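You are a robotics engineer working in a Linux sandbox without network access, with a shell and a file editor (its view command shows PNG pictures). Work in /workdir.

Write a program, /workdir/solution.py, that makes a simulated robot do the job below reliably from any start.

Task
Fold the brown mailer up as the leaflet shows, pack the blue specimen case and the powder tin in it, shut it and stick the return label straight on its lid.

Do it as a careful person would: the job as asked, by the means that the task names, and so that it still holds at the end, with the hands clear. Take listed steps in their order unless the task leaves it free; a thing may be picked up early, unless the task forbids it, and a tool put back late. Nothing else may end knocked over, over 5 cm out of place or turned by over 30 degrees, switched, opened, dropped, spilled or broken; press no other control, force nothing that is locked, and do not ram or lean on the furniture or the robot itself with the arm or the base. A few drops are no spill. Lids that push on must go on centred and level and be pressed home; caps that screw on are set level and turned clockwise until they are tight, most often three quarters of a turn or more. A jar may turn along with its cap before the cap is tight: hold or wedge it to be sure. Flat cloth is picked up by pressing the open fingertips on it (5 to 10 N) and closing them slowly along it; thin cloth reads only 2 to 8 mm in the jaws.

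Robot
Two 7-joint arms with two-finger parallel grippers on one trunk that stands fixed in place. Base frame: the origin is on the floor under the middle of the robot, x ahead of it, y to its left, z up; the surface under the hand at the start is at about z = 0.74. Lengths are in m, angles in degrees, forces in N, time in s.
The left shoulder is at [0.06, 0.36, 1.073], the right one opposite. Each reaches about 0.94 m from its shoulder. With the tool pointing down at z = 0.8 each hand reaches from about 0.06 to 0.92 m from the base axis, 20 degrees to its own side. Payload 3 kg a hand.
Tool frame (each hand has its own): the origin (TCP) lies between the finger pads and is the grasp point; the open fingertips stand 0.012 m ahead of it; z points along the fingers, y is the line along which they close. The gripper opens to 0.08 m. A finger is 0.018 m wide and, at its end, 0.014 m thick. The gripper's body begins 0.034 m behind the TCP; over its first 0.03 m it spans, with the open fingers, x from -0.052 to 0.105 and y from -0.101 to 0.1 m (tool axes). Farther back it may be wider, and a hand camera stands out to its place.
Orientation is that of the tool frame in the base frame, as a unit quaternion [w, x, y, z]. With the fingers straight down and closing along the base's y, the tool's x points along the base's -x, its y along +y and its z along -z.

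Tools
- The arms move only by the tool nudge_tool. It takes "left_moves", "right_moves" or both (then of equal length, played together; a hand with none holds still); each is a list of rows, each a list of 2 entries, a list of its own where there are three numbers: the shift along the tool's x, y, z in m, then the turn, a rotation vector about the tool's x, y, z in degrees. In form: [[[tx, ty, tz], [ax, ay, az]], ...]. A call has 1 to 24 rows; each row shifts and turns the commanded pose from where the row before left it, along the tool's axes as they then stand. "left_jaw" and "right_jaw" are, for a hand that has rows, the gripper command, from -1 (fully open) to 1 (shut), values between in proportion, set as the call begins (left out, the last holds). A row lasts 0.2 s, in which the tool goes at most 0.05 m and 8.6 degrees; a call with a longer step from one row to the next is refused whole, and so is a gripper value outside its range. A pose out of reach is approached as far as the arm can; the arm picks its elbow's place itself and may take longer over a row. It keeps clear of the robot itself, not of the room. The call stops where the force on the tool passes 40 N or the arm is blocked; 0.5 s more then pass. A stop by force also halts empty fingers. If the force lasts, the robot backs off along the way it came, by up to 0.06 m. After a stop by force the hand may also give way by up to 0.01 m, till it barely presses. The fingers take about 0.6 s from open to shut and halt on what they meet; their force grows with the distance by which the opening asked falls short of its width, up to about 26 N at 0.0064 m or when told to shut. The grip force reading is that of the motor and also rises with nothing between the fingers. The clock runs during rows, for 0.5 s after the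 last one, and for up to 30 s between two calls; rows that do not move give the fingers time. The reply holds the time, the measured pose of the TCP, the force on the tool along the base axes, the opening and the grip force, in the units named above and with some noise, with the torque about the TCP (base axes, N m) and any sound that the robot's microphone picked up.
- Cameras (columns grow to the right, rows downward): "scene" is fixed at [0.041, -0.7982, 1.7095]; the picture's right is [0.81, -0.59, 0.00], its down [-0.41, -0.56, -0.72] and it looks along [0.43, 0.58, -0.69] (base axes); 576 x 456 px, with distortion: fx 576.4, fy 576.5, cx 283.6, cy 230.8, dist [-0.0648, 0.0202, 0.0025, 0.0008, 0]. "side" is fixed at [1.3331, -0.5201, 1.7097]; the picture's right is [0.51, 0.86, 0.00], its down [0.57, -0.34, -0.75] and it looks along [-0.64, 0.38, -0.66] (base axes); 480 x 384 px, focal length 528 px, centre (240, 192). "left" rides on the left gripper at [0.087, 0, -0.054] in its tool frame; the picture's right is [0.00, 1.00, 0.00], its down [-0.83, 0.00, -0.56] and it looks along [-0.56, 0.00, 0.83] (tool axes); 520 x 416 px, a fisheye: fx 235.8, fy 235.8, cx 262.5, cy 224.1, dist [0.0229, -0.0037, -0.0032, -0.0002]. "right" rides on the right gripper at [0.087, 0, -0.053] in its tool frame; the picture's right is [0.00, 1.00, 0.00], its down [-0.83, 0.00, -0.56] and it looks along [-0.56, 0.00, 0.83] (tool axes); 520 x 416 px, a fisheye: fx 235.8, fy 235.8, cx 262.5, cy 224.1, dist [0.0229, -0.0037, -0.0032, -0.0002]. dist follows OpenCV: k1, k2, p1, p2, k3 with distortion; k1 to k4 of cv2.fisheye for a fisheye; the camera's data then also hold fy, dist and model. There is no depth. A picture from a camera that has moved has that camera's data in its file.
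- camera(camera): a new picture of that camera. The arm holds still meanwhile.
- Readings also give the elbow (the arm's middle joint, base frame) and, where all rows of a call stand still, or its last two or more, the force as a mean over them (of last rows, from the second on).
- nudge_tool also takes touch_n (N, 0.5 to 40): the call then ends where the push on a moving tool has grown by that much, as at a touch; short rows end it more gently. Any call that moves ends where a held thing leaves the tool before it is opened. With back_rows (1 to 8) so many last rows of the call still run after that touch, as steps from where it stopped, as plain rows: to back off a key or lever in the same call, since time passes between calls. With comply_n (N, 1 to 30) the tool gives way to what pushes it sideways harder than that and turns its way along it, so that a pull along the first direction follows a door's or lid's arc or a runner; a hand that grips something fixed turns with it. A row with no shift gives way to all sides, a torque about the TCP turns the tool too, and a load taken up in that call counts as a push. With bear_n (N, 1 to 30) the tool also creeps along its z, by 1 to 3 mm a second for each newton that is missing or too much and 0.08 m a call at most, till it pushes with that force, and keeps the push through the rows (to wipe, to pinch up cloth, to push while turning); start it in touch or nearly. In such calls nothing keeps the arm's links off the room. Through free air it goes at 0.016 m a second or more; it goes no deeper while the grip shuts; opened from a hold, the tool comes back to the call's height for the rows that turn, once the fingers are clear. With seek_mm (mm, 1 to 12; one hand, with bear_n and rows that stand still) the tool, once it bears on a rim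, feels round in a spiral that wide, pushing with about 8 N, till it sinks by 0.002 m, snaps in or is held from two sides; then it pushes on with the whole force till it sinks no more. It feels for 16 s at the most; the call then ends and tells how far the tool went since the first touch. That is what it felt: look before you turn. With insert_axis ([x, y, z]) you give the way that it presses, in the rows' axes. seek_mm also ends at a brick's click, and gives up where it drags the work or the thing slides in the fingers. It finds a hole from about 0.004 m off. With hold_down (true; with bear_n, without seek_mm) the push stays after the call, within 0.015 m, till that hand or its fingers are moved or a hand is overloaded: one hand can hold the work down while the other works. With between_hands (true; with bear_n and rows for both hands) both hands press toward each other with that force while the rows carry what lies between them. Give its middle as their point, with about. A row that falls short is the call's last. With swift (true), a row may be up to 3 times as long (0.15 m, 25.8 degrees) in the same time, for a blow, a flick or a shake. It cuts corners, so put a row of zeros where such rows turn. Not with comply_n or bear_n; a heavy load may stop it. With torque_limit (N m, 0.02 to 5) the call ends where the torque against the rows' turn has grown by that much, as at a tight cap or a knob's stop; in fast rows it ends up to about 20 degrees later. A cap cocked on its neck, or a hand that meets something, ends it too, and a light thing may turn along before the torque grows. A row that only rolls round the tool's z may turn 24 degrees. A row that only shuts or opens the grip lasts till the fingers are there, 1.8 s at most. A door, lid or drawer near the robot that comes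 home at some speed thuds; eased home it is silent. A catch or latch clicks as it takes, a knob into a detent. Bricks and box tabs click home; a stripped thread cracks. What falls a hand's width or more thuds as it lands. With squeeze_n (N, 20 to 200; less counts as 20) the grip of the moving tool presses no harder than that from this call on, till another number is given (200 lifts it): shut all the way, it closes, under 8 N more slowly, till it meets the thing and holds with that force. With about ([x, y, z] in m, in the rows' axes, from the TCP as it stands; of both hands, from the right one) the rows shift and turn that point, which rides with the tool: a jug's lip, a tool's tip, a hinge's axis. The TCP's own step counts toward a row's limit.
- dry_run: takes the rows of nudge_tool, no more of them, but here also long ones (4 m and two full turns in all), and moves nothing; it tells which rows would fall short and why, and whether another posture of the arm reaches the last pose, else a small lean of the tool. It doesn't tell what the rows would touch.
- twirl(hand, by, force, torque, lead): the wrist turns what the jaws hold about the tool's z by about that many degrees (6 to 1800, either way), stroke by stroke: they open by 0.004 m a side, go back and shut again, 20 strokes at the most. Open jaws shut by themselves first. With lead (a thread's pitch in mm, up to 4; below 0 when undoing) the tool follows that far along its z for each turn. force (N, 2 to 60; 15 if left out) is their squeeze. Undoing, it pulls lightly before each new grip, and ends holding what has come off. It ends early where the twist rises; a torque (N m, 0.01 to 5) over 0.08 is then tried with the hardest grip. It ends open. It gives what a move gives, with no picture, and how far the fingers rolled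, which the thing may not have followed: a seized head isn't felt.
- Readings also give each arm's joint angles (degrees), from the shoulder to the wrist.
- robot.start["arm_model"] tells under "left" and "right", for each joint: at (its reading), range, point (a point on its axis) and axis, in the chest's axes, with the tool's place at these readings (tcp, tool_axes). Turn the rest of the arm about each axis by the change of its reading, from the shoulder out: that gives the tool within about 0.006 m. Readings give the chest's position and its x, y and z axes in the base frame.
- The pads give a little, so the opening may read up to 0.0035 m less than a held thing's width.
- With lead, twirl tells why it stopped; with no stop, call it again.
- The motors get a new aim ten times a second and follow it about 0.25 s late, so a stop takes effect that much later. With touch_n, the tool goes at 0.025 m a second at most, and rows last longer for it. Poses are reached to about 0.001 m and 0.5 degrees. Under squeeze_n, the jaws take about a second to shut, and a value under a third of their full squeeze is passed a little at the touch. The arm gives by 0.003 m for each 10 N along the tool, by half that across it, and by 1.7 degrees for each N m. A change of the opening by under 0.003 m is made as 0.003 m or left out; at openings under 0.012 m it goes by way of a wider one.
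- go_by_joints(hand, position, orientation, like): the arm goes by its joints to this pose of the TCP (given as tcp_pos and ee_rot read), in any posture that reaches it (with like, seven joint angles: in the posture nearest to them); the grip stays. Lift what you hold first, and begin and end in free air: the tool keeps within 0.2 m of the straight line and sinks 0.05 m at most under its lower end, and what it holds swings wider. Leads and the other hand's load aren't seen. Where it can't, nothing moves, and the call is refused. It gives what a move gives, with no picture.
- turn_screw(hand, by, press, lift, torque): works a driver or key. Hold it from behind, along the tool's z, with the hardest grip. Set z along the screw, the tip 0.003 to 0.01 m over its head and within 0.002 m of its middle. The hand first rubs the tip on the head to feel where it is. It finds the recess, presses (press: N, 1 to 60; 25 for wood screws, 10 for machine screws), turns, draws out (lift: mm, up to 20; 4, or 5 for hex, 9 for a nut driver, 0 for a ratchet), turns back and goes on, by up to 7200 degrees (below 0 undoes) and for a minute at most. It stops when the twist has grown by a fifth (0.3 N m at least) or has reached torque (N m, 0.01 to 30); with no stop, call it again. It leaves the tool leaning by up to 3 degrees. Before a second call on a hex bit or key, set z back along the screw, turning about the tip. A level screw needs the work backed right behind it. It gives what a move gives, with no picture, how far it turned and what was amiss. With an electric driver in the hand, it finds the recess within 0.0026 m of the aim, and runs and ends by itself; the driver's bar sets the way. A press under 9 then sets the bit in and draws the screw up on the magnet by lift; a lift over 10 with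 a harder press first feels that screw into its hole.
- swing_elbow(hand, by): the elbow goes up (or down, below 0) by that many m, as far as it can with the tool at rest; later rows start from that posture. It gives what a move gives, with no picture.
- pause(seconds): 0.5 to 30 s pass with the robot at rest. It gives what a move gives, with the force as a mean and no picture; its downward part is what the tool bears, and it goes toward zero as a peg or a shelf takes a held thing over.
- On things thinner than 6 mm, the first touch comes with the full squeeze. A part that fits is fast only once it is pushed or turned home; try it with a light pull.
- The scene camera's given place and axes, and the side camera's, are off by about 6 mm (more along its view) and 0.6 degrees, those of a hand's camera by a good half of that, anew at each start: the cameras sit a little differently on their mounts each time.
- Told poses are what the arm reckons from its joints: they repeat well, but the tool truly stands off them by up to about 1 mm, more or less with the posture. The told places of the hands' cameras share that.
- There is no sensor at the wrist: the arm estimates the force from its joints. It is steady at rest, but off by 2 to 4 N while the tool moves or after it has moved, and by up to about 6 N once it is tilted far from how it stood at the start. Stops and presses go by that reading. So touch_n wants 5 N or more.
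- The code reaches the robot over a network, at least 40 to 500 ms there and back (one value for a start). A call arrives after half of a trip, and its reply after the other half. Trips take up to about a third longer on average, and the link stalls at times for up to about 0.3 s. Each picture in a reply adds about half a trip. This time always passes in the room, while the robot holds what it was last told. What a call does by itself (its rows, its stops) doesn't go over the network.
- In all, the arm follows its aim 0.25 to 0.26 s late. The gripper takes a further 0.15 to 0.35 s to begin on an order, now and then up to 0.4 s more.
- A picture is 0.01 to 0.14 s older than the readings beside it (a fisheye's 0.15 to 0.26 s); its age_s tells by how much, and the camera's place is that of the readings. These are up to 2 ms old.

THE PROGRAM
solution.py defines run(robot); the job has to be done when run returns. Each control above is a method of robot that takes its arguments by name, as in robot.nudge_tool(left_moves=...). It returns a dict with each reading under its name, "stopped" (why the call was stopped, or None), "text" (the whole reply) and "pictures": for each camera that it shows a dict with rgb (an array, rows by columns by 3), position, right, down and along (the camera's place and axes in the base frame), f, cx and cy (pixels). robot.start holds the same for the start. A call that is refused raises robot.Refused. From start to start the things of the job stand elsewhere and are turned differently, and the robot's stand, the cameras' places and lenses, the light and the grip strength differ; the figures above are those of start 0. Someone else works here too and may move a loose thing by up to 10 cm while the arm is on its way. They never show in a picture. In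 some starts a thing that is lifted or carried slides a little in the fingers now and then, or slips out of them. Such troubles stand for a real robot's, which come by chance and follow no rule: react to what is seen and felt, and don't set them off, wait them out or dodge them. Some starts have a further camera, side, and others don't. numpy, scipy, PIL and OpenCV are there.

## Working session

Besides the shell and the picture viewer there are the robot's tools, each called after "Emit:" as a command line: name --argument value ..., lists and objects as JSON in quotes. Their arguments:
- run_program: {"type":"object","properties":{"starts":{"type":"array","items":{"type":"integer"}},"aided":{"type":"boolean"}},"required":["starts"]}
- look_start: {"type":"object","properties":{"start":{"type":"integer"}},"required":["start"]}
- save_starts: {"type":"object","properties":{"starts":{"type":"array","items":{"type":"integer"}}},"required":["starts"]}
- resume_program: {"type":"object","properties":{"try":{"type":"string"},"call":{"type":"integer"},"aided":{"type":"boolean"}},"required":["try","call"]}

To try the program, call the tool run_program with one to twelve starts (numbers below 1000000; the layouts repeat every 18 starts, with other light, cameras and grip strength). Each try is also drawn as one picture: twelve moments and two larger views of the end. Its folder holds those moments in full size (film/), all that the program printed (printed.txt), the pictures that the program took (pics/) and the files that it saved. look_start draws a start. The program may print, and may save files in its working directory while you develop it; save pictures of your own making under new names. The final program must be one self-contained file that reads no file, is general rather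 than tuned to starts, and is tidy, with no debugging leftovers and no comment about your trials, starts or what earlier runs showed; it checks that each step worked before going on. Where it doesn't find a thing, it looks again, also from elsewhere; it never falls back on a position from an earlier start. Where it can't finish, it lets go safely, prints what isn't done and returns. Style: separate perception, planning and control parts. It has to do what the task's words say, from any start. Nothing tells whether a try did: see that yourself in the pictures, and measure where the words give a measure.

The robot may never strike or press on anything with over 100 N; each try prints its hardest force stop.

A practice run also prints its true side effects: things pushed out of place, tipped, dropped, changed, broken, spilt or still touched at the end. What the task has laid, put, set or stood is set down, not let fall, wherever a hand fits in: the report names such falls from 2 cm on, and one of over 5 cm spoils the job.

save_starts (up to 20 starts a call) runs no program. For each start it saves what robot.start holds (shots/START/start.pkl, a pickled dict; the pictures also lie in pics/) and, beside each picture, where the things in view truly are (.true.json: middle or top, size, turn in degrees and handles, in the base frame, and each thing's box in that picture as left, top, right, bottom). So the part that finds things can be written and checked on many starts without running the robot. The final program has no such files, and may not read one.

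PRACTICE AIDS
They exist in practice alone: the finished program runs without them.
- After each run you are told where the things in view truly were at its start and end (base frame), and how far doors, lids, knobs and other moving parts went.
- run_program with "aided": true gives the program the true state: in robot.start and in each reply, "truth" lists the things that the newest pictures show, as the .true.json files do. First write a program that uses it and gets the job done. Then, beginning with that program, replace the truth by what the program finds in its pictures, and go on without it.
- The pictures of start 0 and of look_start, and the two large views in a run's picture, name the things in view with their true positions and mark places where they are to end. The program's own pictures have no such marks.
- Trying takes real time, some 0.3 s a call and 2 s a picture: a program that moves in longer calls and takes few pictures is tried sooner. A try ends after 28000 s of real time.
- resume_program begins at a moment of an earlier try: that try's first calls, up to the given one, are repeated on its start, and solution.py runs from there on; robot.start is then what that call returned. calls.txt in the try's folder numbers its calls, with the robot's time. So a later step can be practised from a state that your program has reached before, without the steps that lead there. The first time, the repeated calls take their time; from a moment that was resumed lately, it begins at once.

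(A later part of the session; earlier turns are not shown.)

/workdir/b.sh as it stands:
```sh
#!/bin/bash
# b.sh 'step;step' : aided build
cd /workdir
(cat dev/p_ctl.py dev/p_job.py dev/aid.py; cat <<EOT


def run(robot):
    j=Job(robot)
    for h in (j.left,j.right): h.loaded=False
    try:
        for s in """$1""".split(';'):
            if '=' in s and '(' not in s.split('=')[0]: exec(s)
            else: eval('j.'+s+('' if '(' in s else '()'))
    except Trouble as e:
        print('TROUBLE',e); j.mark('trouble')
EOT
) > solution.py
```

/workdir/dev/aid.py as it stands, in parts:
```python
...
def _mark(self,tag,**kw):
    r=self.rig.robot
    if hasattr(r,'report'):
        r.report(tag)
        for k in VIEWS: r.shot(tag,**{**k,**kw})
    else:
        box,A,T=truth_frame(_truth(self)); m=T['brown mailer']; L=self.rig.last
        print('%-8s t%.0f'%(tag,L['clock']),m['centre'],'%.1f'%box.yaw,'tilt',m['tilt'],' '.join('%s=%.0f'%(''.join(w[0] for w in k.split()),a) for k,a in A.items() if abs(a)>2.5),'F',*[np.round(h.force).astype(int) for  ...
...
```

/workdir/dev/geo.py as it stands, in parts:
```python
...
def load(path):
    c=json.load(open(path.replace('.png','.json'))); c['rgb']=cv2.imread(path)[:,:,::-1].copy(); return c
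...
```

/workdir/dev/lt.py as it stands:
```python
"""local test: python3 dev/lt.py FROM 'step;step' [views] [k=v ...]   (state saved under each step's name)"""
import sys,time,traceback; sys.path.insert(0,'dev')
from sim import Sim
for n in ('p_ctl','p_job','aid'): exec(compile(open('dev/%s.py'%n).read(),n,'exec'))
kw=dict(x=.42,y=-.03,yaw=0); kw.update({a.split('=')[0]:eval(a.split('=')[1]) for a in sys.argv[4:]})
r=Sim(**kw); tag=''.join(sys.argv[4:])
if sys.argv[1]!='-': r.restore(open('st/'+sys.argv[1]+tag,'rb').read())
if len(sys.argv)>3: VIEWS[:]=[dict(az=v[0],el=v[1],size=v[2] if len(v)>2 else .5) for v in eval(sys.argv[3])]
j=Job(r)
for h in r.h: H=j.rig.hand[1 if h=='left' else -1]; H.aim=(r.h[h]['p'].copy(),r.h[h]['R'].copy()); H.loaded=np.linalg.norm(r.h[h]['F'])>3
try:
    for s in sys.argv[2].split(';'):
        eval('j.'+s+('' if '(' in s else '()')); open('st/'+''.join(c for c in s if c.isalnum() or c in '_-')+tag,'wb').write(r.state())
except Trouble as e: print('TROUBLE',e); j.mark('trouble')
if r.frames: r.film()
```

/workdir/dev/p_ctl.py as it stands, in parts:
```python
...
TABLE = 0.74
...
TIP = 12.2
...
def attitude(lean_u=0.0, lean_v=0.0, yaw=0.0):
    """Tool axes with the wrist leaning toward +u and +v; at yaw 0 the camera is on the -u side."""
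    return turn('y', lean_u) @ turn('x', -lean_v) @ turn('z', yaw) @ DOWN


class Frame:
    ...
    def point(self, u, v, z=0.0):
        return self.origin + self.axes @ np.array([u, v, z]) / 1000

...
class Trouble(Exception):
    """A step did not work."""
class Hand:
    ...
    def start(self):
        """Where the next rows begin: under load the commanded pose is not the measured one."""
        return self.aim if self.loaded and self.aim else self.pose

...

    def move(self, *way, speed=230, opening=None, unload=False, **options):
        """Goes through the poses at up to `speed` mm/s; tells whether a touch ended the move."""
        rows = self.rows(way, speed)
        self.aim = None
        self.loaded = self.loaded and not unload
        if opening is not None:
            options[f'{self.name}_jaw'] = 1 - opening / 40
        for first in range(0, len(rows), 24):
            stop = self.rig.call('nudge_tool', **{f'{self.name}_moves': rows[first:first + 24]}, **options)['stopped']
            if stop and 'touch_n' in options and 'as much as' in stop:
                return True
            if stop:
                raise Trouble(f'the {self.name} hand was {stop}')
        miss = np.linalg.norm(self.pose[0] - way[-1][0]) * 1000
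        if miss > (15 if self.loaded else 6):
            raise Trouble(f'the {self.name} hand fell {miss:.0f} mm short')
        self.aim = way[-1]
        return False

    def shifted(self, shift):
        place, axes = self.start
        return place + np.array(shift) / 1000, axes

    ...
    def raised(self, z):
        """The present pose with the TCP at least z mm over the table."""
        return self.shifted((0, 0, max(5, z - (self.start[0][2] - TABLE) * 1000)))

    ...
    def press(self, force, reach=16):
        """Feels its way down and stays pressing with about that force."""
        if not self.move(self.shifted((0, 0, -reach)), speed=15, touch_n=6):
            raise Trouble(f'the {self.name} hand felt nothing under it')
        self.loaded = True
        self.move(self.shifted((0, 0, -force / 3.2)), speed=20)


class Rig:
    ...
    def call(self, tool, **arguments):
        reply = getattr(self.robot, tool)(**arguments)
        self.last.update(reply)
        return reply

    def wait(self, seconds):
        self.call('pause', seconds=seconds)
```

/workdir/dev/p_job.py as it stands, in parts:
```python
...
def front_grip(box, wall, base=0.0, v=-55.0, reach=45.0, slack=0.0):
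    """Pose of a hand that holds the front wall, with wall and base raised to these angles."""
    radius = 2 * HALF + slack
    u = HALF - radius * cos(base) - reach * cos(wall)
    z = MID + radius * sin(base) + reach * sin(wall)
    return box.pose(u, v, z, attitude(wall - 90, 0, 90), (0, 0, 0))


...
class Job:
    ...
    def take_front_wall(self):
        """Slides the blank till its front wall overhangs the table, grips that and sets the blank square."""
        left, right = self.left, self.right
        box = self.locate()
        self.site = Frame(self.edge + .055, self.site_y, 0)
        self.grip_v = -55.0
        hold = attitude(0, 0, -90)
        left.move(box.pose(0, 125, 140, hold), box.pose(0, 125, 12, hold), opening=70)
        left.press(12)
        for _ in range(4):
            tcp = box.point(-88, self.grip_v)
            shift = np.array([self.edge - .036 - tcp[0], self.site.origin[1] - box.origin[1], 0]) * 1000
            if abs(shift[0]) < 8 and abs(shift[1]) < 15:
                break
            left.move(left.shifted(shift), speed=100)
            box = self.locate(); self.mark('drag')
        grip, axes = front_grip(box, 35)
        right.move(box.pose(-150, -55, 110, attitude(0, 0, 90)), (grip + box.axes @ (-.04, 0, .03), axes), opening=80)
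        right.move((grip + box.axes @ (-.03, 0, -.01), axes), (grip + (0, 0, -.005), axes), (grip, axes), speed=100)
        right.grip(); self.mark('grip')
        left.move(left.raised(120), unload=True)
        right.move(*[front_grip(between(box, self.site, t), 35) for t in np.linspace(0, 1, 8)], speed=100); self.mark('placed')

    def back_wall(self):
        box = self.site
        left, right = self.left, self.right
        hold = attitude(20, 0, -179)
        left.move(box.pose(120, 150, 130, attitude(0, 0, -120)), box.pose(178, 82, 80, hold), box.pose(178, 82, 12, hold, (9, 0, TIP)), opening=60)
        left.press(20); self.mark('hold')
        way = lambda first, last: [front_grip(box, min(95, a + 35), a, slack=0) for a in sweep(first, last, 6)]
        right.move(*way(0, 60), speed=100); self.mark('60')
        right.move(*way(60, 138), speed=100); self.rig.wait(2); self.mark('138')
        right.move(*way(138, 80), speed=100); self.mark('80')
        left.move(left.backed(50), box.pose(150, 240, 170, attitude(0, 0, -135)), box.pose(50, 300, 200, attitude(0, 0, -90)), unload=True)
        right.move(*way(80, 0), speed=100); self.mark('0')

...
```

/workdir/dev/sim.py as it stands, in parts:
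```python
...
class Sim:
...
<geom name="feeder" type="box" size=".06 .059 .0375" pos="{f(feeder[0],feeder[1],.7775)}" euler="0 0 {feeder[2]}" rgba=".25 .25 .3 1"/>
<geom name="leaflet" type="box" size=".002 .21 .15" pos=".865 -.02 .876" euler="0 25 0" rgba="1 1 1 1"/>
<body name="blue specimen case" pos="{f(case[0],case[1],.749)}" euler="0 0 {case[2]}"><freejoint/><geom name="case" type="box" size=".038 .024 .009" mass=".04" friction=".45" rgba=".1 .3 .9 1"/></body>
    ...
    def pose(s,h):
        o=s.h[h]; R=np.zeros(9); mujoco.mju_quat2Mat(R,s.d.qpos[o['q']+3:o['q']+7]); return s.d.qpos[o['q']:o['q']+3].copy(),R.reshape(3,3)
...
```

```bash
cd /workdir && sed -i "s/if hasattr(r,'report'):/if type(r).__name__=='Sim':/" dev/aid.py && sed -i 's/pos=".865 -.02 .876"/pos=".885 -.02 .876"/' dev/sim.py && python3 - <<'E'
import json,glob,pickle,numpy as np
for s in range(18):
    T={}
    for f in glob.glob(f'shots/{s}/pics/*.true.json'):
        for t in json.load(open(f))['things']: T[t['name']]=t
    st=pickle.load(open(f'shots/{s}/start.pkl','rb'))
    g=lambda n:(np.round(T[n].get('centre',T[n].get('top')),3).tolist(),T[n].get('yaw')) if n in T else None
    print(s,g('brown mailer'),g('blue specimen case'),g('powder tin'),g('label feeder'),'side' in st['pictures'],np.round(st['left_tcp_pos'],2),np.round(st['right_tcp_pos'],2))
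print(T['brown mailer'],T['brown mailer lid'],T['return label'],list(T))
E
cat > dev/exp.py <<'E'
def _dragtest(self):
    left=self.left; hold=attitude(0,0,-90)
    for u,v,yaw,F,sp,d in ((0,0,0,8,200,-50),(0,0,0,25,200,50),(0,0,0,8,40,-50),(0,0,0,25,40,50),(0,0,0,15,100,-50),(83,0,0,15,200,50),(0,20,-90,15,200,-50)):
        box=self.locate(); hold=attitude(0,0,yaw)
        left.move(box.pose(u,v,40,hold),box.pose(u,v,12,hold),opening=70)
        left.press(F); f0=left.force; p0=left.pose[0]
        left.move(left.shifted((d,0,0)),speed=sp); f1=left.force; p1=left.pose[0]
        left.move(left.raised(40),unload=True)
        b=self.locate(); print(u,v,yaw,F,sp,'hand',np.round((p1-p0)*1e3,1),'box',np.round((b.origin-box.origin)*1e3),round(b.yaw-box.yaw,1),f0,f1)
Job.dragtest=_dragtest
E
sed -i 's#dev/aid.py;#dev/aid.py dev/exp.py;#' b.sh && sed -i "s/('p_ctl','p_job','aid')/('p_ctl','p_job','aid','exp')/" dev/lt.py && ./b.sh "right.move(j.right.shifted((0,-200,0)));dragtest"
```

```text
0 ([0.535, -0.007, 0.741], -93.0) ([0.519, 0.277, 0.749], -102.0) ([0.634, 0.325, 0.749], -96.0) ([0.574, -0.346, 0.777], -86.0) True [0.59 0.36 1.05] [ 0.52 -0.15  1.07]
1 ([0.562, -0.078, 0.741], -59.0) ([0.58, 0.231, 0.749], -116.0) ([0.715, 0.282, 0.749], -90.0) ([0.661, -0.352, 0.777], -76.0) True [0.6  0.19 1.01] [ 0.58 -0.28  1.05]
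2 ([0.579, 0.091, 0.742], -131.0) ([0.536, 0.357, 0.749], -88.0) ([0.662, 0.394, 0.749], -84.0) ([0.606, -0.266, 0.777], -92.0) True [0.45 0.35 1.03] [ 0.55 -0.11  1.05]
3 ([0.525, -0.052, 0.741], -110.0) ([0.484, 0.3, 0.749], -71.0) ([0.635, 0.352, 0.749], -103.0) ([0.578, -0.311, 0.777], -80.0) True [0.5  0.24 1.01] [ 0.56 -0.23  1.04]
4 ([0.583, -0.022, 0.741], -88.0) ([0.539, 0.28, 0.749], -106.0) ([0.678, 0.24, 0.749], -88.0) ([0.647, -0.372, 0.777], -83.0) True [0.53 0.28 1.04] [ 0.64 -0.25  1.04]
5 ([0.512, -0.076, 0.741], -64.0) ([0.513, 0.238, 0.749], -57.0) ([0.636, 0.304, 0.749], -111.0) ([0.592, -0.373, 0.777], -94.0) True [0.47 0.23 1.01] [ 0.61 -0.21  1.02]
6 ([0.563, 0.092, 0.741], -93.0) ([0.526, 0.421, 0.749], -94.0) ([0.701, 0.422, 0.749], -114.0) ([0.644, -0.219, 0.777], -95.0) True [0.4  0.34 1.07] [ 0.48 -0.07  1.03]
7 ([0.57, -0.049, 0.741], -91.0) ([0.552, 0.262, 0.749], -121.0) ([0.689, 0.281, 0.749], -68.0) ([0.659, -0.394, 0.777], -107.0) True [0.62 0.29 1.08] [ 0.5  -0.2   1.05]
8 ([0.52, -0.008, 0.741], -63.0) ([0.501, 0.318, 0.749], -71.0) ([0.635, 0.35, 0.749], -67.0) ([0.591, -0.336, 0.777], -121.0) True [0.56 0.36 1.  ] [ 0.58 -0.15  1.02]
9 ([0.563, 0.151, 0.741], -118.0) ([0.544, 0.389, 0.749], -95.0) ([0.702, 0.395, 0.749], -60.0) None True [0.41 0.32 0.99] [ 0.48 -0.03  1.06]
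10 ([0.542, -0.048, 0.741], -106.0) ([0.508, 0.288, 0.749], -77.0) ([0.656, 0.321, 0.749], -121.0) ([0.57, -0.344, 0.777], -82.0) True [0.48 0.24 0.99] [ 0.47 -0.23  1.03]
11 ([0.587, -0.006, 0.741], -110.0) ([0.643, 0.397, 0.749], -63.0) ([0.749, 0.349, 0.749], -127.0) ([0.713, -0.261, 0.777], -96.0) True [0.61 0.32 0.99] [ 0.6  -0.13  1.01]
12 ([0.544, -0.036, 0.741], -106.0) ([0.473, 0.268, 0.749], -117.0) ([0.636, 0.225, 0.749], -101.0) ([0.591, -0.36, 0.777], -75.0) True [0.59 0.32 1.05] [ 0.62 -0.33  1.06]
13 ([0.512, 0.032, 0.741], -126.0) ([0.537, 0.293, 0.749], -109.0) ([0.631, 0.298, 0.749], -65.0) ([0.612, -0.316, 0.777], -90.0) True [0.59 0.31 1.01] [ 0.52 -0.14  1.06]
14 ([0.495, -0.035, 0.741], -95.0) ([0.518, 0.273, 0.749], -87.0) ([0.621, 0.27, 0.749], -93.0) ([0.59, -0.387, 0.777], -85.0) True [0.57 0.32 0.98] [ 0.53 -0.22  0.98]
15 ([0.548, 0.141, 0.741], -118.0) ([0.47, 0.399, 0.749], -75.0) ([0.641, 0.444, 0.749], -81.0) ([0.606, -0.225, 0.777], -101.0) True [0.45 0.37 1.05] [ 0.41 -0.05  1.08]
16 ([0.481, -0.01, 0.741], -66.0) ([0.486, 0.364, 0.749], -113.0) ([0.634, 0.398, 0.749], -109.0) ([0.572, -0.295, 0.777], -94.0) True [0.45 0.32 1.07] [ 0.65 -0.23  1.08]
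17 ([0.496, 0.005, 0.741], -95.0) ([0.503, 0.294, 0.749], -82.0) ([0.635, 0.308, 0.749], -122.0) ([0.584, -0.334, 0.777], -73.0) True [0.52 0.21 1.04] [ 0.56 -0.17  1.03]Traceback (most recent call last):
  File "<stdin>", line 9, in <module>
KeyError: 'brown mailer lid'
```

Emit:
run_program --starts '[0]' --aided true

```text
start 0: the program ran to its end; ended at 19 s after 14 calls; force stops 1, the hardest at 40 N; side effects: parcel is still touched; picture: runs/021_start0/film.png
truly, at the start (base frame, m): brown mailer middle [0.535, -0.007, 0.741], turned -93.0 degrees; blue specimen case middle [0.519, 0.277, 0.749], turned -102.0 degrees; brown mailer inside top [0.539, -0.007, 0.743], turned -93.0 degrees; powder tin middle [0.634, 0.325, 0.749], turned -96.0 degrees; return label middle [0.531, -0.348, 0.816], turned -86.0 degrees; brown mailer right wall top middle [0.526, -0.162, 0.741], turned to -0.0 degrees (shut 90.0, open 0.0); brown mailer right outer wall middle [0.528, -0.127, 0.741], turned to -0.0 degrees (shut 90.0, open 0.0); brown mailer right inner wall middle [0.524, -0.196, 0.741], turned to -0.0 degrees (shut 90.0, open 0.0); brown mailer right front ear middle [0.447, -0.11, 0.741], turned to -0.0 degrees (shut 90.0, open 0.0); brown mailer right back ear middle [0.61, -0.119, 0.741], turned to 0.0 degrees (shut 90.0, open 0.0); label feeder middle [0.574, -0.346, 0.777], turned -86.0 degrees; brown mailer left inner wall middle [0.545, 0.181, 0.741], turned to -0.0 degrees (shut 90.0, open 0.0); brown mailer front wall middle [0.452, -0.002, 0.741], turned to 0.0 degrees (shut 90.0, open 0.0); brown mailer back wall middle [0.618, -0.012, 0.741], turned to -0.0 degrees (shut 90.0, open 0.0); brown mailer left wall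 top middle [0.543, 0.147, 0.741], turned to -0.0 degrees (shut 90.0, open 0.0); brown mailer right lid wing middle [0.693, -0.116, 0.741], turned to 0.0 degrees (shut 90.0, open 0.0)
truly, at the end (base frame, m): brown mailer middle [0.52, -0.009, 0.741], turned -94.0 degrees; blue specimen case middle [0.519, 0.277, 0.749], turned -102.0 degrees; brown mailer inside top [0.524, -0.009, 0.743], turned -94.0 degrees; powder tin middle [0.634, 0.325, 0.749], turned -96.0 degrees; return label middle [0.531, -0.348, 0.816], turned -86.0 degrees; brown mailer back wall middle [0.603, -0.015, 0.742], turned to 0.0 degrees (shut 90.0, open 0.0); brown mailer front wall middle [0.438, -0.004, 0.742], turned to 0.0 degrees (shut 90.0, open 0.0); brown mailer right outer wall middle [0.512, -0.129, 0.742], turned to 0.0 degrees (shut 90.0, open 0.0); brown mailer left outer wall middle [0.529, 0.111, 0.742], turned to 0.0 degrees (shut 90.0, open 0.0); brown mailer right back ear middle [0.594, -0.122, 0.742], turned to 0.1 degrees (shut 90.0, open 0.0); brown mailer right front ear middle [0.432, -0.111, 0.742], turned to 0.0 degrees (shut 90.0, open 0.0); brown mailer left back ear middle [0.609, 0.092, 0.742], turned to 0.0 degrees (shut 90.0, open 0.0); brown mailer left front ear middle [0.446, 0.104, 0.742], turned to 0.0 degrees (shut 90.0, open 0.0); brown mailer right wall top middle [0.51, -0.164, 0.742], turned to -0.0 degrees (shut 90.0, open 0.0); brown mailer left wall top middle [0.531, 0.145, 0.742], turned to -0.0 degrees (shut 90.0, open 0.0); brown mailer lid middle [0.685, -0.02, 0.742], turned to -0.0 degrees (shut 90.0, open 0.0)
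truly, parts that move: brown mailer right wall top turns from 90 (shut) to 0 (open) degrees: -0 at the start, -0 to -0 on the way, -0 at the end; brown mailer right outer wall turns from 90 (shut) to 0 (open) degrees: -0 at the start, -0 to -0 on the way, 0 at the end; brown mailer right inner wall turns from 90 (shut) to 0 (open) degrees: -0 at the start, -0 to -0 on the way, 0 at the end; brown mailer right front ear turns from 90 (shut) to 0 (open) degrees: -0 at the start, -0 to -0 on the way, 0 at the end; brown mailer right back ear turns from 90 (shut) to 0 (open) degrees: 0 at the start, 0 to 0.1 on the way, 0.1 at the end; brown mailer left inner wall turns from 90 (shut) to 0 (open) degrees: -0 at the start, -0 to -0 on the way, -0 at the end; brown mailer front wall turns from 90 (shut) to 0 (open) degrees: 0 at the start, 0 to 0 on the way, 0 at the end; brown mailer back wall turns from 90 (shut) to 0 (open) degrees: -0 at the start, -0 to -0 on the way, 0 at the end
0 0 0 8 200 hand [-49.2   0.2  -0.1] box [-23.  -1.   0.] -0.6 [-1.   3.8  9.7] [1.6 0.7 6.5]
TROUBLE the left hand was stopped in row 2 (left hand): the force on the tool passed its limit at 40 N (the readings are from after the stop); the commanded pose is now the measured one
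trouble  t18 [0.52, -0.009, 0.741] -3.9 tilt 0  F [0 1 3] [-1  1  1] w 69.9 80.1
```

```bash
cd /workdir && cat > dev/exp.py <<'E'
def _dragtest(self):
    left=self.left; hold=attitude(0,0,-90)
    for u,v,yaw,lv,F,sp,d in ((0,0,0,0,8,30,-50),(0,0,0,0,18,200,50),(0,0,0,0,18,30,-50),(0,0,0,0,18,80,50),(0,20,-90,0,15,50,-50),(0,0,0,15,15,50,50),(0,0,0,-15,15,50,-50)):
        box=self.locate(); hold=attitude(0,lv,yaw)
        at=(0,0,TIP) if not lv else (0,35*np.sign(lv),TIP)
        left.move(box.pose(u,v,40,hold,at),box.pose(u,v,12,hold,at),opening=70,speed=150)
        left.press(F); f0=left.force; p0=left.pose[0]
        left.move(left.shifted((d,0,0)),speed=sp); f1=left.force; p1=left.pose[0]
        left.move(left.raised(60),unload=True)
        b=self.locate(); print(u,v,yaw,lv,F,sp,'hand',np.round((p1-p0)*1e3,1),'box',np.round((b.origin-box.origin)*1e3),round(b.yaw-box.yaw,1),f0,f1)
Job.dragtest=_dragtest
E
./b.sh "right.move(j.right.shifted((0,-200,0)));dragtest"
```

```text
(no output)
```

Emit:
run_program --starts '[0]' --aided true

```text
start 0: the program ran to its end; ended at 21 s after 14 calls; force stops 1, the hardest at 40 N; side effects: parcel is still touched; picture: runs/022_start0/film.png
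truly, at the start (base frame, m): brown mailer middle [0.535, -0.007, 0.741], turned -93.0 degrees; blue specimen case middle [0.519, 0.277, 0.749], turned -102.0 degrees; brown mailer inside top [0.539, -0.007, 0.743], turned -93.0 degrees; powder tin middle [0.634, 0.325, 0.749], turned -96.0 degrees; return label middle [0.531, -0.348, 0.816], turned -86.0 degrees; brown mailer right wall top middle [0.526, -0.162, 0.741], turned to -0.0 degrees (shut 90.0, open 0.0); brown mailer right outer wall middle [0.528, -0.127, 0.741], turned to -0.0 degrees (shut 90.0, open 0.0); brown mailer right inner wall middle [0.524, -0.196, 0.741], turned to -0.0 degrees (shut 90.0, open 0.0); brown mailer right front ear middle [0.447, -0.11, 0.741], turned to -0.0 degrees (shut 90.0, open 0.0); brown mailer right back ear middle [0.61, -0.119, 0.741], turned to 0.0 degrees (shut 90.0, open 0.0); label feeder middle [0.574, -0.346, 0.777], turned -86.0 degrees; brown mailer left inner wall middle [0.545, 0.181, 0.741], turned to -0.0 degrees (shut 90.0, open 0.0); brown mailer front wall middle [0.452, -0.002, 0.741], turned to 0.0 degrees (shut 90.0, open 0.0); brown mailer back wall middle [0.618, -0.012, 0.741], turned to -0.0 degrees (shut 90.0, open 0.0); brown mailer left wall top middle [0.543, 0.147, 0.741], turned to -0.0 degrees (shut 90.0, open 0.0); brown mailer right lid wing middle [0.693, -0.116, 0.741], turned to 0.0 degrees (shut 90.0, open 0.0)
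truly, at the end (base frame, m): brown mailer middle [0.527, -0.009, 0.741], turned -93.0 degrees; blue specimen case middle [0.519, 0.277, 0.749], turned -102.0 degrees; brown mailer inside top [0.531, -0.01, 0.743], turned -93.0 degrees; powder tin middle [0.634, 0.325, 0.749], turned -96.0 degrees; return label middle [0.531, -0.348, 0.816], turned -86.0 degrees; brown mailer back wall middle [0.61, -0.014, 0.741], turned to -0.0 degrees (shut 90.0, open 0.0); brown mailer front wall middle [0.445, -0.005, 0.742], turned to 0.3 degrees (shut 90.0, open 0.0); brown mailer right outer wall middle [0.52, -0.129, 0.742], turned to 0.0 degrees (shut 90.0, open 0.0); brown mailer left outer wall middle [0.534, 0.11, 0.742], turned to 0.0 degrees (shut 90.0, open 0.0); brown mailer right back ear middle [0.602, -0.121, 0.742], turned to 0.1 degrees (shut 90.0, open 0.0); brown mailer left back ear middle [0.615, 0.093, 0.742], turned to 0.2 degrees (shut 90.0, open 0.0); brown mailer right front ear middle [0.44, -0.112, 0.742], turned to 0.2 degrees (shut 90.0, open 0.0); brown mailer left front ear middle [0.452, 0.102, 0.742], turned to 0.1 degrees (shut 90.0, open 0.0); brown mailer right wall top middle [0.518, -0.164, 0.742], turned to -0.0 degrees (shut 90.0, open 0.0); brown mailer left wall top middle [0.536, 0.145, 0.742], turned to -0.0 degrees (shut 90.0, open 0.0); brown mailer lid middle [0.691, -0.019, 0.741], turned to 0.0 degrees (shut 90.0, open 0.0)
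truly, parts that move: brown mailer right wall top turns from 90 (shut) to 0 (open) degrees: -0 at the start, -0 to -0 on the way, -0 at the end; brown mailer right outer wall turns from 90 (shut) to 0 (open) degrees: -0 at the start, -0 to -0 on the way, 0 at the end; brown mailer right inner wall turns from 90 (shut) to 0 (open) degrees: -0 at the start, -0 to -0 on the way, -0 at the end; brown mailer right front ear turns from 90 (shut) to 0 (open) degrees: -0 at the start, -0 to 0.2 on the way, 0.2 at the end; brown mailer right back ear turns from 90 (shut) to 0 (open) degrees: 0 at the start, 0 to 0.1 on the way, 0.1 at the end; brown mailer left inner wall turns from 90 (shut) to 0 (open) degrees: -0 at the start, -0 to -0 on the way, -0 at the end; brown mailer front wall turns from 90 (shut) to 0 (open) degrees: 0 at the start, 0 to 0.3 on the way, 0.3 at the end; brown mailer back wall turns from 90 (shut) to 0 (open) degrees: -0 at the start, -0 to -0 on the way, -0 at the end
0 0 0 0 8 30 hand [-48.    0.8   0.1] box [-30.  -1.   0.] -0.3 [-0.9  2.7  6.3] [1.1 3.7 7.8]
TROUBLE the left hand was stopped in row 2 (left hand): the force on the tool passed its limit at 40 N (the readings are from after the stop); the commanded pose is now the measured one
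trouble  t21 [0.527, -0.009, 0.741] -3.2 tilt 0  F [-2  2  4] [2 1 0] w 69.9 80.1
```

```bash
cd /workdir && cat > dev/exp.py <<'E'
def _dragtest(self):
    left=self.left; hold=attitude(0,0,-90)
    for u,v,yaw,lu,F,sp,d in ((0,0,0,0,20,60,-60),(0,0,0,0,20,20,40),(0,0,0,0,10,60,-40),(0,0,0,0,20,60,60),(0,0,0,20,20,60,-60),(0,0,0,-20,20,60,40),(0,20,-90,0,20,60,-60),(160,0,0,0,20,60,-40)):
        box=self.locate(); hold=attitude(lu,0,yaw)
        at=(-9*np.sign(lu),0,TIP)
        left.move(box.pose(u,v,40,hold,at),box.pose(u,v,12,hold,at),opening=70,speed=150)
        left.press(F-8); f0=left.force; p0=left.pose[0]
        left.move(left.shifted((d,0,0)),speed=sp,**({} if lu else dict(bear_n=F))); f1=left.force; p1=left.pose[0]
        left.move(left.raised(60),unload=True)
        b=self.locate(); print(u,v,yaw,lu,F,sp,'hand',np.round((p1-p0)*1e3,1),'box',np.round((b.origin-box.origin)*1e3),round(b.yaw-box.yaw,1),f0,f1)
Job.dragtest=_dragtest
E
./b.sh "right.move(j.right.shifted((0,-200,0)));dragtest"
```

```text
(no output)
```

Emit:
run_program --starts '[0]' --aided true

```text
start 0: the program ran to its end; ended at 14 s after 8 calls; force stops 0; side effects: none; picture: runs/023_start0/film.png
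truly, at the start (base frame, m): brown mailer middle [0.535, -0.007, 0.741], turned -93.0 degrees; blue specimen case middle [0.519, 0.277, 0.749], turned -102.0 degrees; brown mailer inside top [0.539, -0.007, 0.743], turned -93.0 degrees; powder tin middle [0.634, 0.325, 0.749], turned -96.0 degrees; return label middle [0.531, -0.348, 0.816], turned -86.0 degrees; brown mailer right wall top middle [0.526, -0.162, 0.741], turned to -0.0 degrees (shut 90.0, open 0.0); brown mailer right outer wall middle [0.528, -0.127, 0.741], turned to -0.0 degrees (shut 90.0, open 0.0); brown mailer right inner wall middle [0.524, -0.196, 0.741], turned to -0.0 degrees (shut 90.0, open 0.0); brown mailer right front ear middle [0.447, -0.11, 0.741], turned to -0.0 degrees (shut 90.0, open 0.0); brown mailer right back ear middle [0.61, -0.119, 0.741], turned to 0.0 degrees (shut 90.0, open 0.0); label feeder middle [0.574, -0.346, 0.777], turned -86.0 degrees; brown mailer left inner wall middle [0.545, 0.181, 0.741], turned to -0.0 degrees (shut 90.0, open 0.0); brown mailer front wall middle [0.452, -0.002, 0.741], turned to 0.0 degrees (shut 90.0, open 0.0); brown mailer back wall middle [0.618, -0.012, 0.741], turned to -0.0 degrees (shut 90.0, open 0.0); brown mailer left wall top middle [0.543, 0.147, 0.741], turned to -0.0 degrees (shut 90.0, open 0.0); brown mailer right lid wing middle [0.693, -0.116, 0.741], turned to 0.0 degrees (shut 90.0, open 0.0)
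truly, at the end (base frame, m): brown mailer middle [0.489, -0.008, 0.742], turned -93.0 degrees; blue specimen case middle [0.519, 0.277, 0.749], turned -102.0 degrees; brown mailer inside top [0.493, -0.008, 0.743], turned -93.0 degrees; powder tin middle [0.634, 0.325, 0.749], turned -96.0 degrees; return label middle [0.531, -0.348, 0.816], turned -86.0 degrees; brown mailer front wall middle [0.407, -0.003, 0.742], turned to 0.1 degrees (shut 90.0, open 0.0); brown mailer back wall middle [0.573, -0.012, 0.742], turned to 0.0 degrees (shut 90.0, open 0.0); brown mailer right outer wall middle [0.483, -0.127, 0.742], turned to 0.0 degrees (shut 90.0, open 0.0); brown mailer left outer wall middle [0.496, 0.112, 0.742], turned to 0.0 degrees (shut 90.0, open 0.0); brown mailer right front ear middle [0.402, -0.111, 0.742], turned to 0.0 degrees (shut 90.0, open 0.0); brown mailer left front ear middle [0.414, 0.104, 0.742], turned to 0.0 degrees (shut 90.0, open 0.0); brown mailer right back ear middle [0.565, -0.119, 0.742], turned to 0.0 degrees (shut 90.0, open 0.0); brown mailer left back ear middle [0.577, 0.095, 0.742], turned to 0.0 degrees (shut 90.0, open 0.0); brown mailer right wall top middle [0.481, -0.162, 0.742], turned to -0.0 degrees (shut 90.0, open 0.0); brown mailer left wall top middle [0.498, 0.147, 0.742], turned to -0.0 degrees (shut 90.0, open 0.0); brown mailer lid middle [0.654, -0.016, 0.742], turned to -0.0 degrees (shut 90.0, open 0.0)
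truly, parts that move: brown mailer right wall top turns from 90 (shut) to 0 (open) degrees: -0 at the start, -0 to -0 on the way, -0 at the end; brown mailer right outer wall turns from 90 (shut) to 0 (open) degrees: -0 at the start, -0 to -0 on the way, 0 at the end; brown mailer right inner wall turns from 90 (shut) to 0 (open) degrees: -0 at the start, -0 to -0 on the way, -0 at the end; brown mailer right front ear turns from 90 (shut) to 0 (open) degrees: -0 at the start, -0 to -0 on the way, 0 at the end; brown mailer right back ear turns from 90 (shut) to 0 (open) degrees: 0 at the start, 0 to 0 on the way, 0 at the end; brown mailer left inner wall turns from 90 (shut) to 0 (open) degrees: -0 at the start, -0 to -0 on the way, -0 at the end; brown mailer front wall turns from 90 (shut) to 0 (open) degrees: 0 at the start, 0 to 0.1 on the way, 0.1 at the end; brown mailer back wall turns from 90 (shut) to 0 (open) degrees: -0 at the start, -0 to -0 on the way, 0 at the end
TROUBLE the left hand fell 6 mm short
trouble  t13 [0.489, -0.008, 0.742] -2.9 tilt 0  F [1 1 2] [2 2 0] w 69.9 80.1
```

```bash
cd /workdir && echo "" > dev/exp.py && python3 - <<'E'
s=open('dev/p_job.py').read()
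a=s.index("        hold = attitude(0, 0, -90)\n        left.move(box.pose(0, 125, 140")
b=s.index("        grip, axes = front_grip(box, 35)")
s=s[:a]+'''        right.move((np.array([.42, self.site_y - .27, TABLE + .25]), attitude(0, 0, 45)))
        for _ in range(6):
            tcp = box.point(-88, self.grip_v)
            shift = np.array([self.edge - .036 - tcp[0], self.site.origin[1] - box.origin[1], 0]) * 1000
            near = abs(shift[0]) < 12 and abs(shift[1]) < 30
            u, v = (150, 0) if near else (70, 0)
            left.move(box.pose(u, v, 60), box.pose(u, v, 12), opening=70, speed=200)
            left.press(12)
            if near:
                break
            shift *= min(1.25, 200 / np.linalg.norm(shift))
            left.move(left.shifted(shift), speed=60, bear_n=20)
            left.loaded = False
            left.move(left.raised(60))
            box = self.locate(); self.mark('drag')
'''+s[b:]
s=s.replace("right.move(*way(60, 138), speed=100); self.rig.wait(2); self.mark('138')","right.move(*way(60, 130), speed=100); self.mark('130'); right.move(*way(130, 146), speed=25, touch_n=10); self.rig.wait(2); self.mark('143')")
open('dev/p_job.py','w').write(s)
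s=open('dev/p_ctl.py').read()
s=s.replace("        self.move(self.shifted((0, 0, -force / 3.2)), speed=20)","        self.move(self.shifted((0, 0, -max(force - 4, 0) / 3.4)), speed=20)")
open('dev/p_ctl.py','w').write(s)
E
time python3 dev/lt.py - "take_front_wall;back_wall;front_wall" "[(-130,25,.6)]" x=.535 yaw=-3 && ./b.sh "take_front_wall;back_wall;front_wall"
```

```text
TROUBLE the left hand fell 7 mm short
trouble    t11 [ 0.405 -0.02   0.742] -92.9 tilt 0.0  gap143
       back wall~L f 50.1, base~L f 22.6
real	0m3.908s
user	0m4.016s
sys	0m0.052s
```

Emit:
run_program --starts '[0]' --aided true

```text
start 0: the program ran to its end; ended at 14 s after 8 calls; force stops 0; side effects: none; picture: runs/024_start0/film.png
truly, at the start (base frame, m): brown mailer middle [0.535, -0.007, 0.741], turned -93.0 degrees; blue specimen case middle [0.519, 0.277, 0.749], turned -102.0 degrees; brown mailer inside top [0.539, -0.007, 0.743], turned -93.0 degrees; powder tin middle [0.634, 0.325, 0.749], turned -96.0 degrees; return label middle [0.531, -0.348, 0.816], turned -86.0 degrees; brown mailer right wall top middle [0.526, -0.162, 0.741], turned to -0.0 degrees (shut 90.0, open 0.0); brown mailer right outer wall middle [0.528, -0.127, 0.741], turned to -0.0 degrees (shut 90.0, open 0.0); brown mailer right inner wall middle [0.524, -0.196, 0.741], turned to -0.0 degrees (shut 90.0, open 0.0); brown mailer right front ear middle [0.447, -0.11, 0.741], turned to -0.0 degrees (shut 90.0, open 0.0); brown mailer right back ear middle [0.61, -0.119, 0.741], turned to 0.0 degrees (shut 90.0, open 0.0); label feeder middle [0.574, -0.346, 0.777], turned -86.0 degrees; brown mailer left inner wall middle [0.545, 0.181, 0.741], turned to -0.0 degrees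 (shut 90.0, open 0.0); brown mailer front wall middle [0.452, -0.002, 0.741], turned to 0.0 degrees (shut 90.0, open 0.0); brown mailer back wall middle [0.618, -0.012, 0.741], turned to -0.0 degrees (shut 90.0, open 0.0); brown mailer left wall top middle [0.543, 0.147, 0.741], turned to -0.0 degrees (shut 90.0, open 0.0); brown mailer right lid wing middle [0.693, -0.116, 0.741], turned to 0.0 degrees (shut 90.0, open 0.0)
truly, at the end (base frame, m): brown mailer middle [0.418, -0.021, 0.742], turned -90.0 degrees; blue specimen case middle [0.519, 0.277, 0.749], turned -102.0 degrees; brown mailer inside top [0.422, -0.021, 0.743], turned -90.0 degrees; powder tin middle [0.634, 0.325, 0.749], turned -96.0 degrees; return label middle [0.531, -0.348, 0.816], turned -86.0 degrees; brown mailer back wall middle [0.501, -0.022, 0.741], turned to 0.0 degrees (shut 90.0, open 0.0); brown mailer right back ear middle [0.499, -0.129, 0.742], turned to 0.1 degrees (shut 90.0, open 0.0); brown mailer left back ear middle [0.5, 0.086, 0.742], turned to 0.2 degrees (shut 90.0, open 0.0); brown mailer lid middle [0.582, -0.022, 0.742], turned to 0.0 degrees (shut 90.0, open 0.0); brown mailer right outer wall middle [0.417, -0.141, 0.742], turned to 0.0 degrees (shut 90.0, open 0.0); brown mailer front wall middle [0.335, -0.021, 0.742], turned to -0.0 degrees (shut 90.0, open 0.0); brown mailer left outer wall middle [0.418, 0.099, 0.742], turned to 0.0 degrees (shut 90.0, open 0.0); brown mailer right lid wing middle [0.582, -0.122, 0.742], turned to 0.0 degrees (shut 90.0, open 0.0); brown mailer right wall top middle [0.417, -0.176, 0.742], turned to -0.0 degrees (shut 90.0, open 0.0); brown mailer left lid wing middle [0.582, 0.078, 0.742], turned to 0.1 degrees (shut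 90.0, open 0.0); brown mailer right front ear middle [0.336, -0.128, 0.742], turned to 0.0 degrees (shut 90.0, open 0.0)
truly, parts that move: brown mailer right wall top turns from 90 (shut) to 0 (open) degrees: -0 at the start, -0 to -0 on the way, -0 at the end; brown mailer right outer wall turns from 90 (shut) to 0 (open) degrees: -0 at the start, -0 to -0 on the way, 0 at the end; brown mailer right inner wall turns from 90 (shut) to 0 (open) degrees: -0 at the start, -0 to -0 on the way, -0 at the end; brown mailer right front ear turns from 90 (shut) to 0 (open) degrees: -0 at the start, -0 to -0 on the way, 0 at the end; brown mailer right back ear turns from 90 (shut) to 0 (open) degrees: 0 at the start, 0 to 0.1 on the way, 0.1 at the end; brown mailer left inner wall turns from 90 (shut) to 0 (open) degrees: -0 at the start, -0 to -0 on the way, -0 at the end; brown mailer front wall turns from 90 (shut) to 0 (open) degrees: 0 at the start, 0 to 0 on the way, -0 at the end; brown mailer back wall turns from 90 (shut) to 0 (open) degrees: -0 at the start, -0 to -0 on the way, 0 at the end
TROUBLE the left hand fell 13 mm short
trouble  t13 [0.418, -0.021, 0.742] -0.3 tilt 0  F [1 2 1] [1 2 0] w 69.9 80.1
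```

```bash
cd /workdir && python3 - <<'E'
s=open('dev/p_ctl.py').read()
a=s.index("    def move(self, *way")
b=s.index("    def shifted(")
s=s[:a]+'''    def play(self, way, speed, options):
        rows = self.rows(way, speed)
        self.aim = None
        for first in range(0, len(rows), 24):
            stop = self.rig.call('nudge_tool', **{f'{self.name}_moves': rows[first:first + 24]}, **options)['stopped']
            if stop and 'touch_n' in options and 'as much as' in stop:
                return True
            if stop:
                raise Trouble(f'the {self.name} hand was {stop}')
        return False

    def move(self, *way, speed=230, opening=None, unload=False, **options):
        """Goes through the poses at up to `speed` mm/s; tells whether a touch ended the move."""
        if opening is not None:
            options[f'{self.name}_jaw'] = 1 - opening / 40
        if self.play(way, speed, options):
            return True
        self.loaded = self.loaded and not unload
        if not self.loaded and self.miss(way[-1]) > 6:
            self.play(way[-1:], min(speed, 80), {})
        if self.miss(way[-1]) > (15 if self.loaded else 6):
            raise Trouble(f'the {self.name} hand fell {self.miss(way[-1]):.0f} mm short')
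        self.aim = way[-1]
        return False

    def miss(self, goal):
        return np.linalg.norm(self.pose[0] - goal[0]) * 1000

'''+s[b:]
open('dev/p_ctl.py','w').write(s)
s=open('dev/p_job.py').read()
s=s.replace("            left.loaded = False\n            left.move(left.raised(60))","            left.move(left.raised(60), unload=True)")
open('dev/p_job.py','w').write(s)
E
time python3 dev/lt.py - "take_front_wall;back_wall;front_wall" "[(-130,25,.6)]" x=.535 yaw=-3 && ./b.sh "take_front_wall;back_wall;front_wall"
```

```text
drag       t11 [ 0.405 -0.02   0.742] -92.9 tilt 0.0  gap143
       back wall~L f 50.1, base~L f 22.6
drag       t16 [ 0.421 -0.02   0.742] -92.9 tilt 0.1  gap157
       back wall~L f 64.9
grip       t25 [ 0.424 -0.02   0.742] -92.8 tilt 0.1 fw=34 gap101
       L f~lid 18.4, front wall~R f 52.0
placed     t28 [ 0.422 -0.021  0.742] -90.5 tilt 0.1 fw=35 gap106
       front wall~R f 52.0
hold       t36 [ 0.422 -0.021  0.742] -90.5 tilt 0.1 fw=34 gap229
       front wall~R f 52.0, L f~lid 12.3, L f~L lid wing 9.1
60         t39 [ 0.447 -0.021  0.786] -90.5 tilt 58.1 fw=37 bw=58 gap87
       front wall~R f 52.0, L f~lid 13.7, L f~L lid wing 10.2
130        t42 [ 0.507 -0.021  0.782] -90.9 tilt 129.9 fw=-35 bw=130 gap41
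       front wall~R f 52.0, L f~lid 12.3, L f~L lid wing 9.1
143        t45 [ 0.514 -0.021  0.774] -90.9 tilt 143.9 fw=-48 bw=142 gap28
       front wall~R f 52.1, L f~lid 20.3, L f~L lid wing 12.1, front wall~L block 3.4, L block~L front ear 2.3
80         t47 [ 0.463 -0.02   0.793] -91.1 tilt 80.1 fw=15 bw=80 gap70
       front wall~R f 52.2, L f~lid 24.1, L f~L lid wing 10.0
0          t54 [ 0.422 -0.021  0.742] -89.7 tilt 0.1 fw=33 bw=81 gap300
       front wall~R f 53.5
hold       t58 [ 0.421 -0.02   0.742] -88.9 tilt 0.1 fw=33 bw=81 gap166
       front wall~R f 52.1, L f~L inner wall 24.7
88         t60 [ 0.422 -0.02   0.742] -88.7 tilt 0.1 fw=88 bw=81 gap140
       front wall~R f 52.1, L f~L inner wall 22.5
behind     t66 [ 0.422 -0.02   0.742] -88.7 tilt 0.0 fw=50 bw=79 gap94
       front wall~R f 52.0, L f~L inner wall 22.4
143        t73 [ 0.425 -0.02   0.742] -87.9 tilt 0.1 fw=141 bw=80 lfe=-3 gap70
       L f~L inner wall 23.5, front wall~R f 16.0
free       t77 [ 0.425 -0.019  0.742] -87.9 tilt 0.1 fw=82 bw=80 gap93
       front wall~R f 4.3, L f~L inner wall 23.0
real	0m23.146s
user	0m23.289s
sys	0m0.056s
```

Emit:
run_program --starts '[0]' --aided true

```text
start 0: the program ran to its end; ended at 103 s after 56 calls; force stops 0; side effects: none; picture: runs/025_start0/film.png
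truly, at the start (base frame, m): brown mailer middle [0.535, -0.007, 0.741], turned -93.0 degrees; blue specimen case middle [0.519, 0.277, 0.749], turned -102.0 degrees; brown mailer inside top [0.539, -0.007, 0.743], turned -93.0 degrees; powder tin middle [0.634, 0.325, 0.749], turned -96.0 degrees; return label middle [0.531, -0.348, 0.816], turned -86.0 degrees; brown mailer right wall top middle [0.526, -0.162, 0.741], turned to -0.0 degrees (shut 90.0, open 0.0); brown mailer right outer wall middle [0.528, -0.127, 0.741], turned to -0.0 degrees (shut 90.0, open 0.0); brown mailer right inner wall middle [0.524, -0.196, 0.741], turned to -0.0 degrees (shut 90.0, open 0.0); brown mailer right front ear middle [0.447, -0.11, 0.741], turned to -0.0 degrees (shut 90.0, open 0.0); brown mailer right back ear middle [0.61, -0.119, 0.741], turned to 0.0 degrees (shut 90.0, open 0.0); label feeder middle [0.574, -0.346, 0.777], turned -86.0 degrees; brown mailer left inner wall middle [0.545, 0.181, 0.741], turned to -0.0 degrees (shut 90.0, open 0.0); brown mailer front wall middle [0.452, -0.002, 0.741], turned to 0.0 degrees (shut 90.0, open 0.0); brown mailer back wall middle [0.618, -0.012, 0.741], turned to -0.0 degrees (shut 90.0, open 0.0); brown mailer left wall top middle [0.543, 0.147, 0.741], turned to -0.0 degrees (shut 90.0, open 0.0); brown mailer right lid wing middle [0.693, -0.116, 0.741], turned to 0.0 degrees (shut 90.0, open 0.0)
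truly, at the end (base frame, m): brown mailer middle [0.433, -0.021, 0.742], turned -87.0 degrees; blue specimen case middle [0.519, 0.277, 0.749], turned -102.0 degrees; brown mailer inside top [0.437, -0.021, 0.743], turned -87.0 degrees; powder tin middle [0.634, 0.325, 0.749], turned -96.0 degrees; return label middle [0.531, -0.348, 0.816], turned -86.0 degrees; brown mailer left inner wall middle [0.423, 0.167, 0.741], turned to 0.0 degrees (shut 90.0, open 0.0); brown mailer front wall middle [0.374, -0.024, 0.772], turned to 76.6 degrees (shut 90.0, open 0.0); brown mailer left wall top middle [0.425, 0.133, 0.742], turned to -0.0 degrees (shut 90.0, open 0.0); brown mailer left front ear middle [0.368, 0.083, 0.771], turned to -1.3 degrees (shut 90.0, open 0.0); brown mailer left lid wing middle [0.525, 0.084, 0.844], turned to 0.0 degrees (shut 90.0, open 0.0); brown mailer left outer wall middle [0.427, 0.099, 0.742], turned to -0.0 degrees (shut 90.0, open 0.0); brown mailer left back ear middle [0.491, 0.089, 0.769], turned to 0.0 degrees (shut 90.0, open 0.0); brown mailer right front ear middle [0.38, -0.132, 0.771], turned to -1.3 degrees (shut 90.0, open 0.0); brown mailer right outer wall middle [0.439, -0.141, 0.741], turned to 0.0 degrees (shut 90.0, open 0.0); brown mailer lid middle [0.531, -0.016, 0.845], turned to 0.3 degrees (shut 90.0, open 0.0); brown mailer back wall middle [0.497, -0.018, 0.77], turned to 65.6 degrees (shut 90.0, open 0.0)
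truly, parts that move: brown mailer right wall top turns from 90 (shut) to 0 (open) degrees: -0 at the start, -0 to 0.1 on the way, 0.1 at the end; brown mailer right outer wall turns from 90 (shut) to 0 (open) degrees: -0 at the start, -0.8 to 0.4 on the way, 0 at the end; brown mailer right inner wall turns from 90 (shut) to 0 (open) degrees: -0 at the start, -0 to -0 on the way, -0 at the end; brown mailer right front ear turns from 90 (shut) to 0 (open) degrees: -0 at the start, -2 to -0 on the way, -1.3 at the end; brown mailer right back ear turns from 90 (shut) to 0 (open) degrees: 0 at the start, -0.9 to 0.1 on the way, 0 at the end; brown mailer left inner wall turns from 90 (shut) to 0 (open) degrees: -0 at the start, -0 to 2.7 on the way, 0 at the end; brown mailer front wall turns from 90 (shut) to 0 (open) degrees: 0 at the start, -49.3 to 135.8 on the way, 76.6 at the end; brown mailer back wall turns from 90 (shut) to 0 (open) degrees: -0 at the start, -0 to 122.6 on the way, 65.6 at the end
drag     t15 [0.418, -0.021, 0.742] -0.3 tilt 0  F [1 1 2] [1 2 0] w 69.9 80.1
grip     t29 [0.418, -0.021, 0.745] 0.0 tilt 4 fw=26 bw=4 F [-1  1  7] [8 0 2] w 69.9 3.4
placed   t33 [0.417, -0.021, 0.744] 0.0 tilt 3 fw=30 bw=3 F [0 2 2] [3 0 0] w 69.9 2.9
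hold     t44 [0.417, -0.021, 0.744] 0.0 tilt 3 fw=30 bw=3 F [-2  4 12] [4 0 1] w 59.5 2.9
60       t47 [0.445, -0.021, 0.792] -0.0 tilt 62 fw=32 l=5 bw=57 F [-1  3 12] [-2 -1  3] w 59.5 2.9
130      t51 [0.503, -0.022, 0.789] -0.0 tilt 130 fw=-33 l=7 bw=123 F [ 0  3 12] [-6 -2  1] w 59.5 2.9
143      t57 [0.513, -0.022, 0.78] -0.0 tilt 146 fw=-49 l=9 F [ 0  2 12] [-5 -2  5] w 59.5 3.1
80       t60 [0.462, -0.021, 0.799] -0.3 tilt 82 fw=12 l=6 bw=76 F [ 0  3 12] [ 1  1 -1] w 59.5 2.9
0        t68 [0.417, -0.021, 0.744] -0.3 tilt 3 fw=30 bw=66 F [0 1 2] [5 0 2] w 60.1 2.9
hold     t75 [0.418, -0.022, 0.746] -0.7 tilt 1 fw=33 low=-3 bw=66 F [-2  4 20] [6 1 0] w 60.1 2.9
88       t78 [0.418, -0.023, 0.748] -0.3 tilt 1 liw=3 fw=86 low=-4 bw=66 F [-2  2 18] [-2  0 -2] w 60.1 2.9
behind   t87 [0.419, -0.023, 0.742] -0.3 tilt 0 fw=43 bw=66 F [-2  1 19] [1 1 0] w 60.1 0.0
143      t97 [0.426, -0.022, 0.741] 1.3 tilt 0 fw=136 bw=66 F [0 1 1] [1 1 4] w 60.1 0.0
free     t102 [0.433, -0.021, 0.742] 2.9 tilt 0 fw=77 bw=66 F [-1  2  1] [ 2  2 -1] w 60.1 0.0
```

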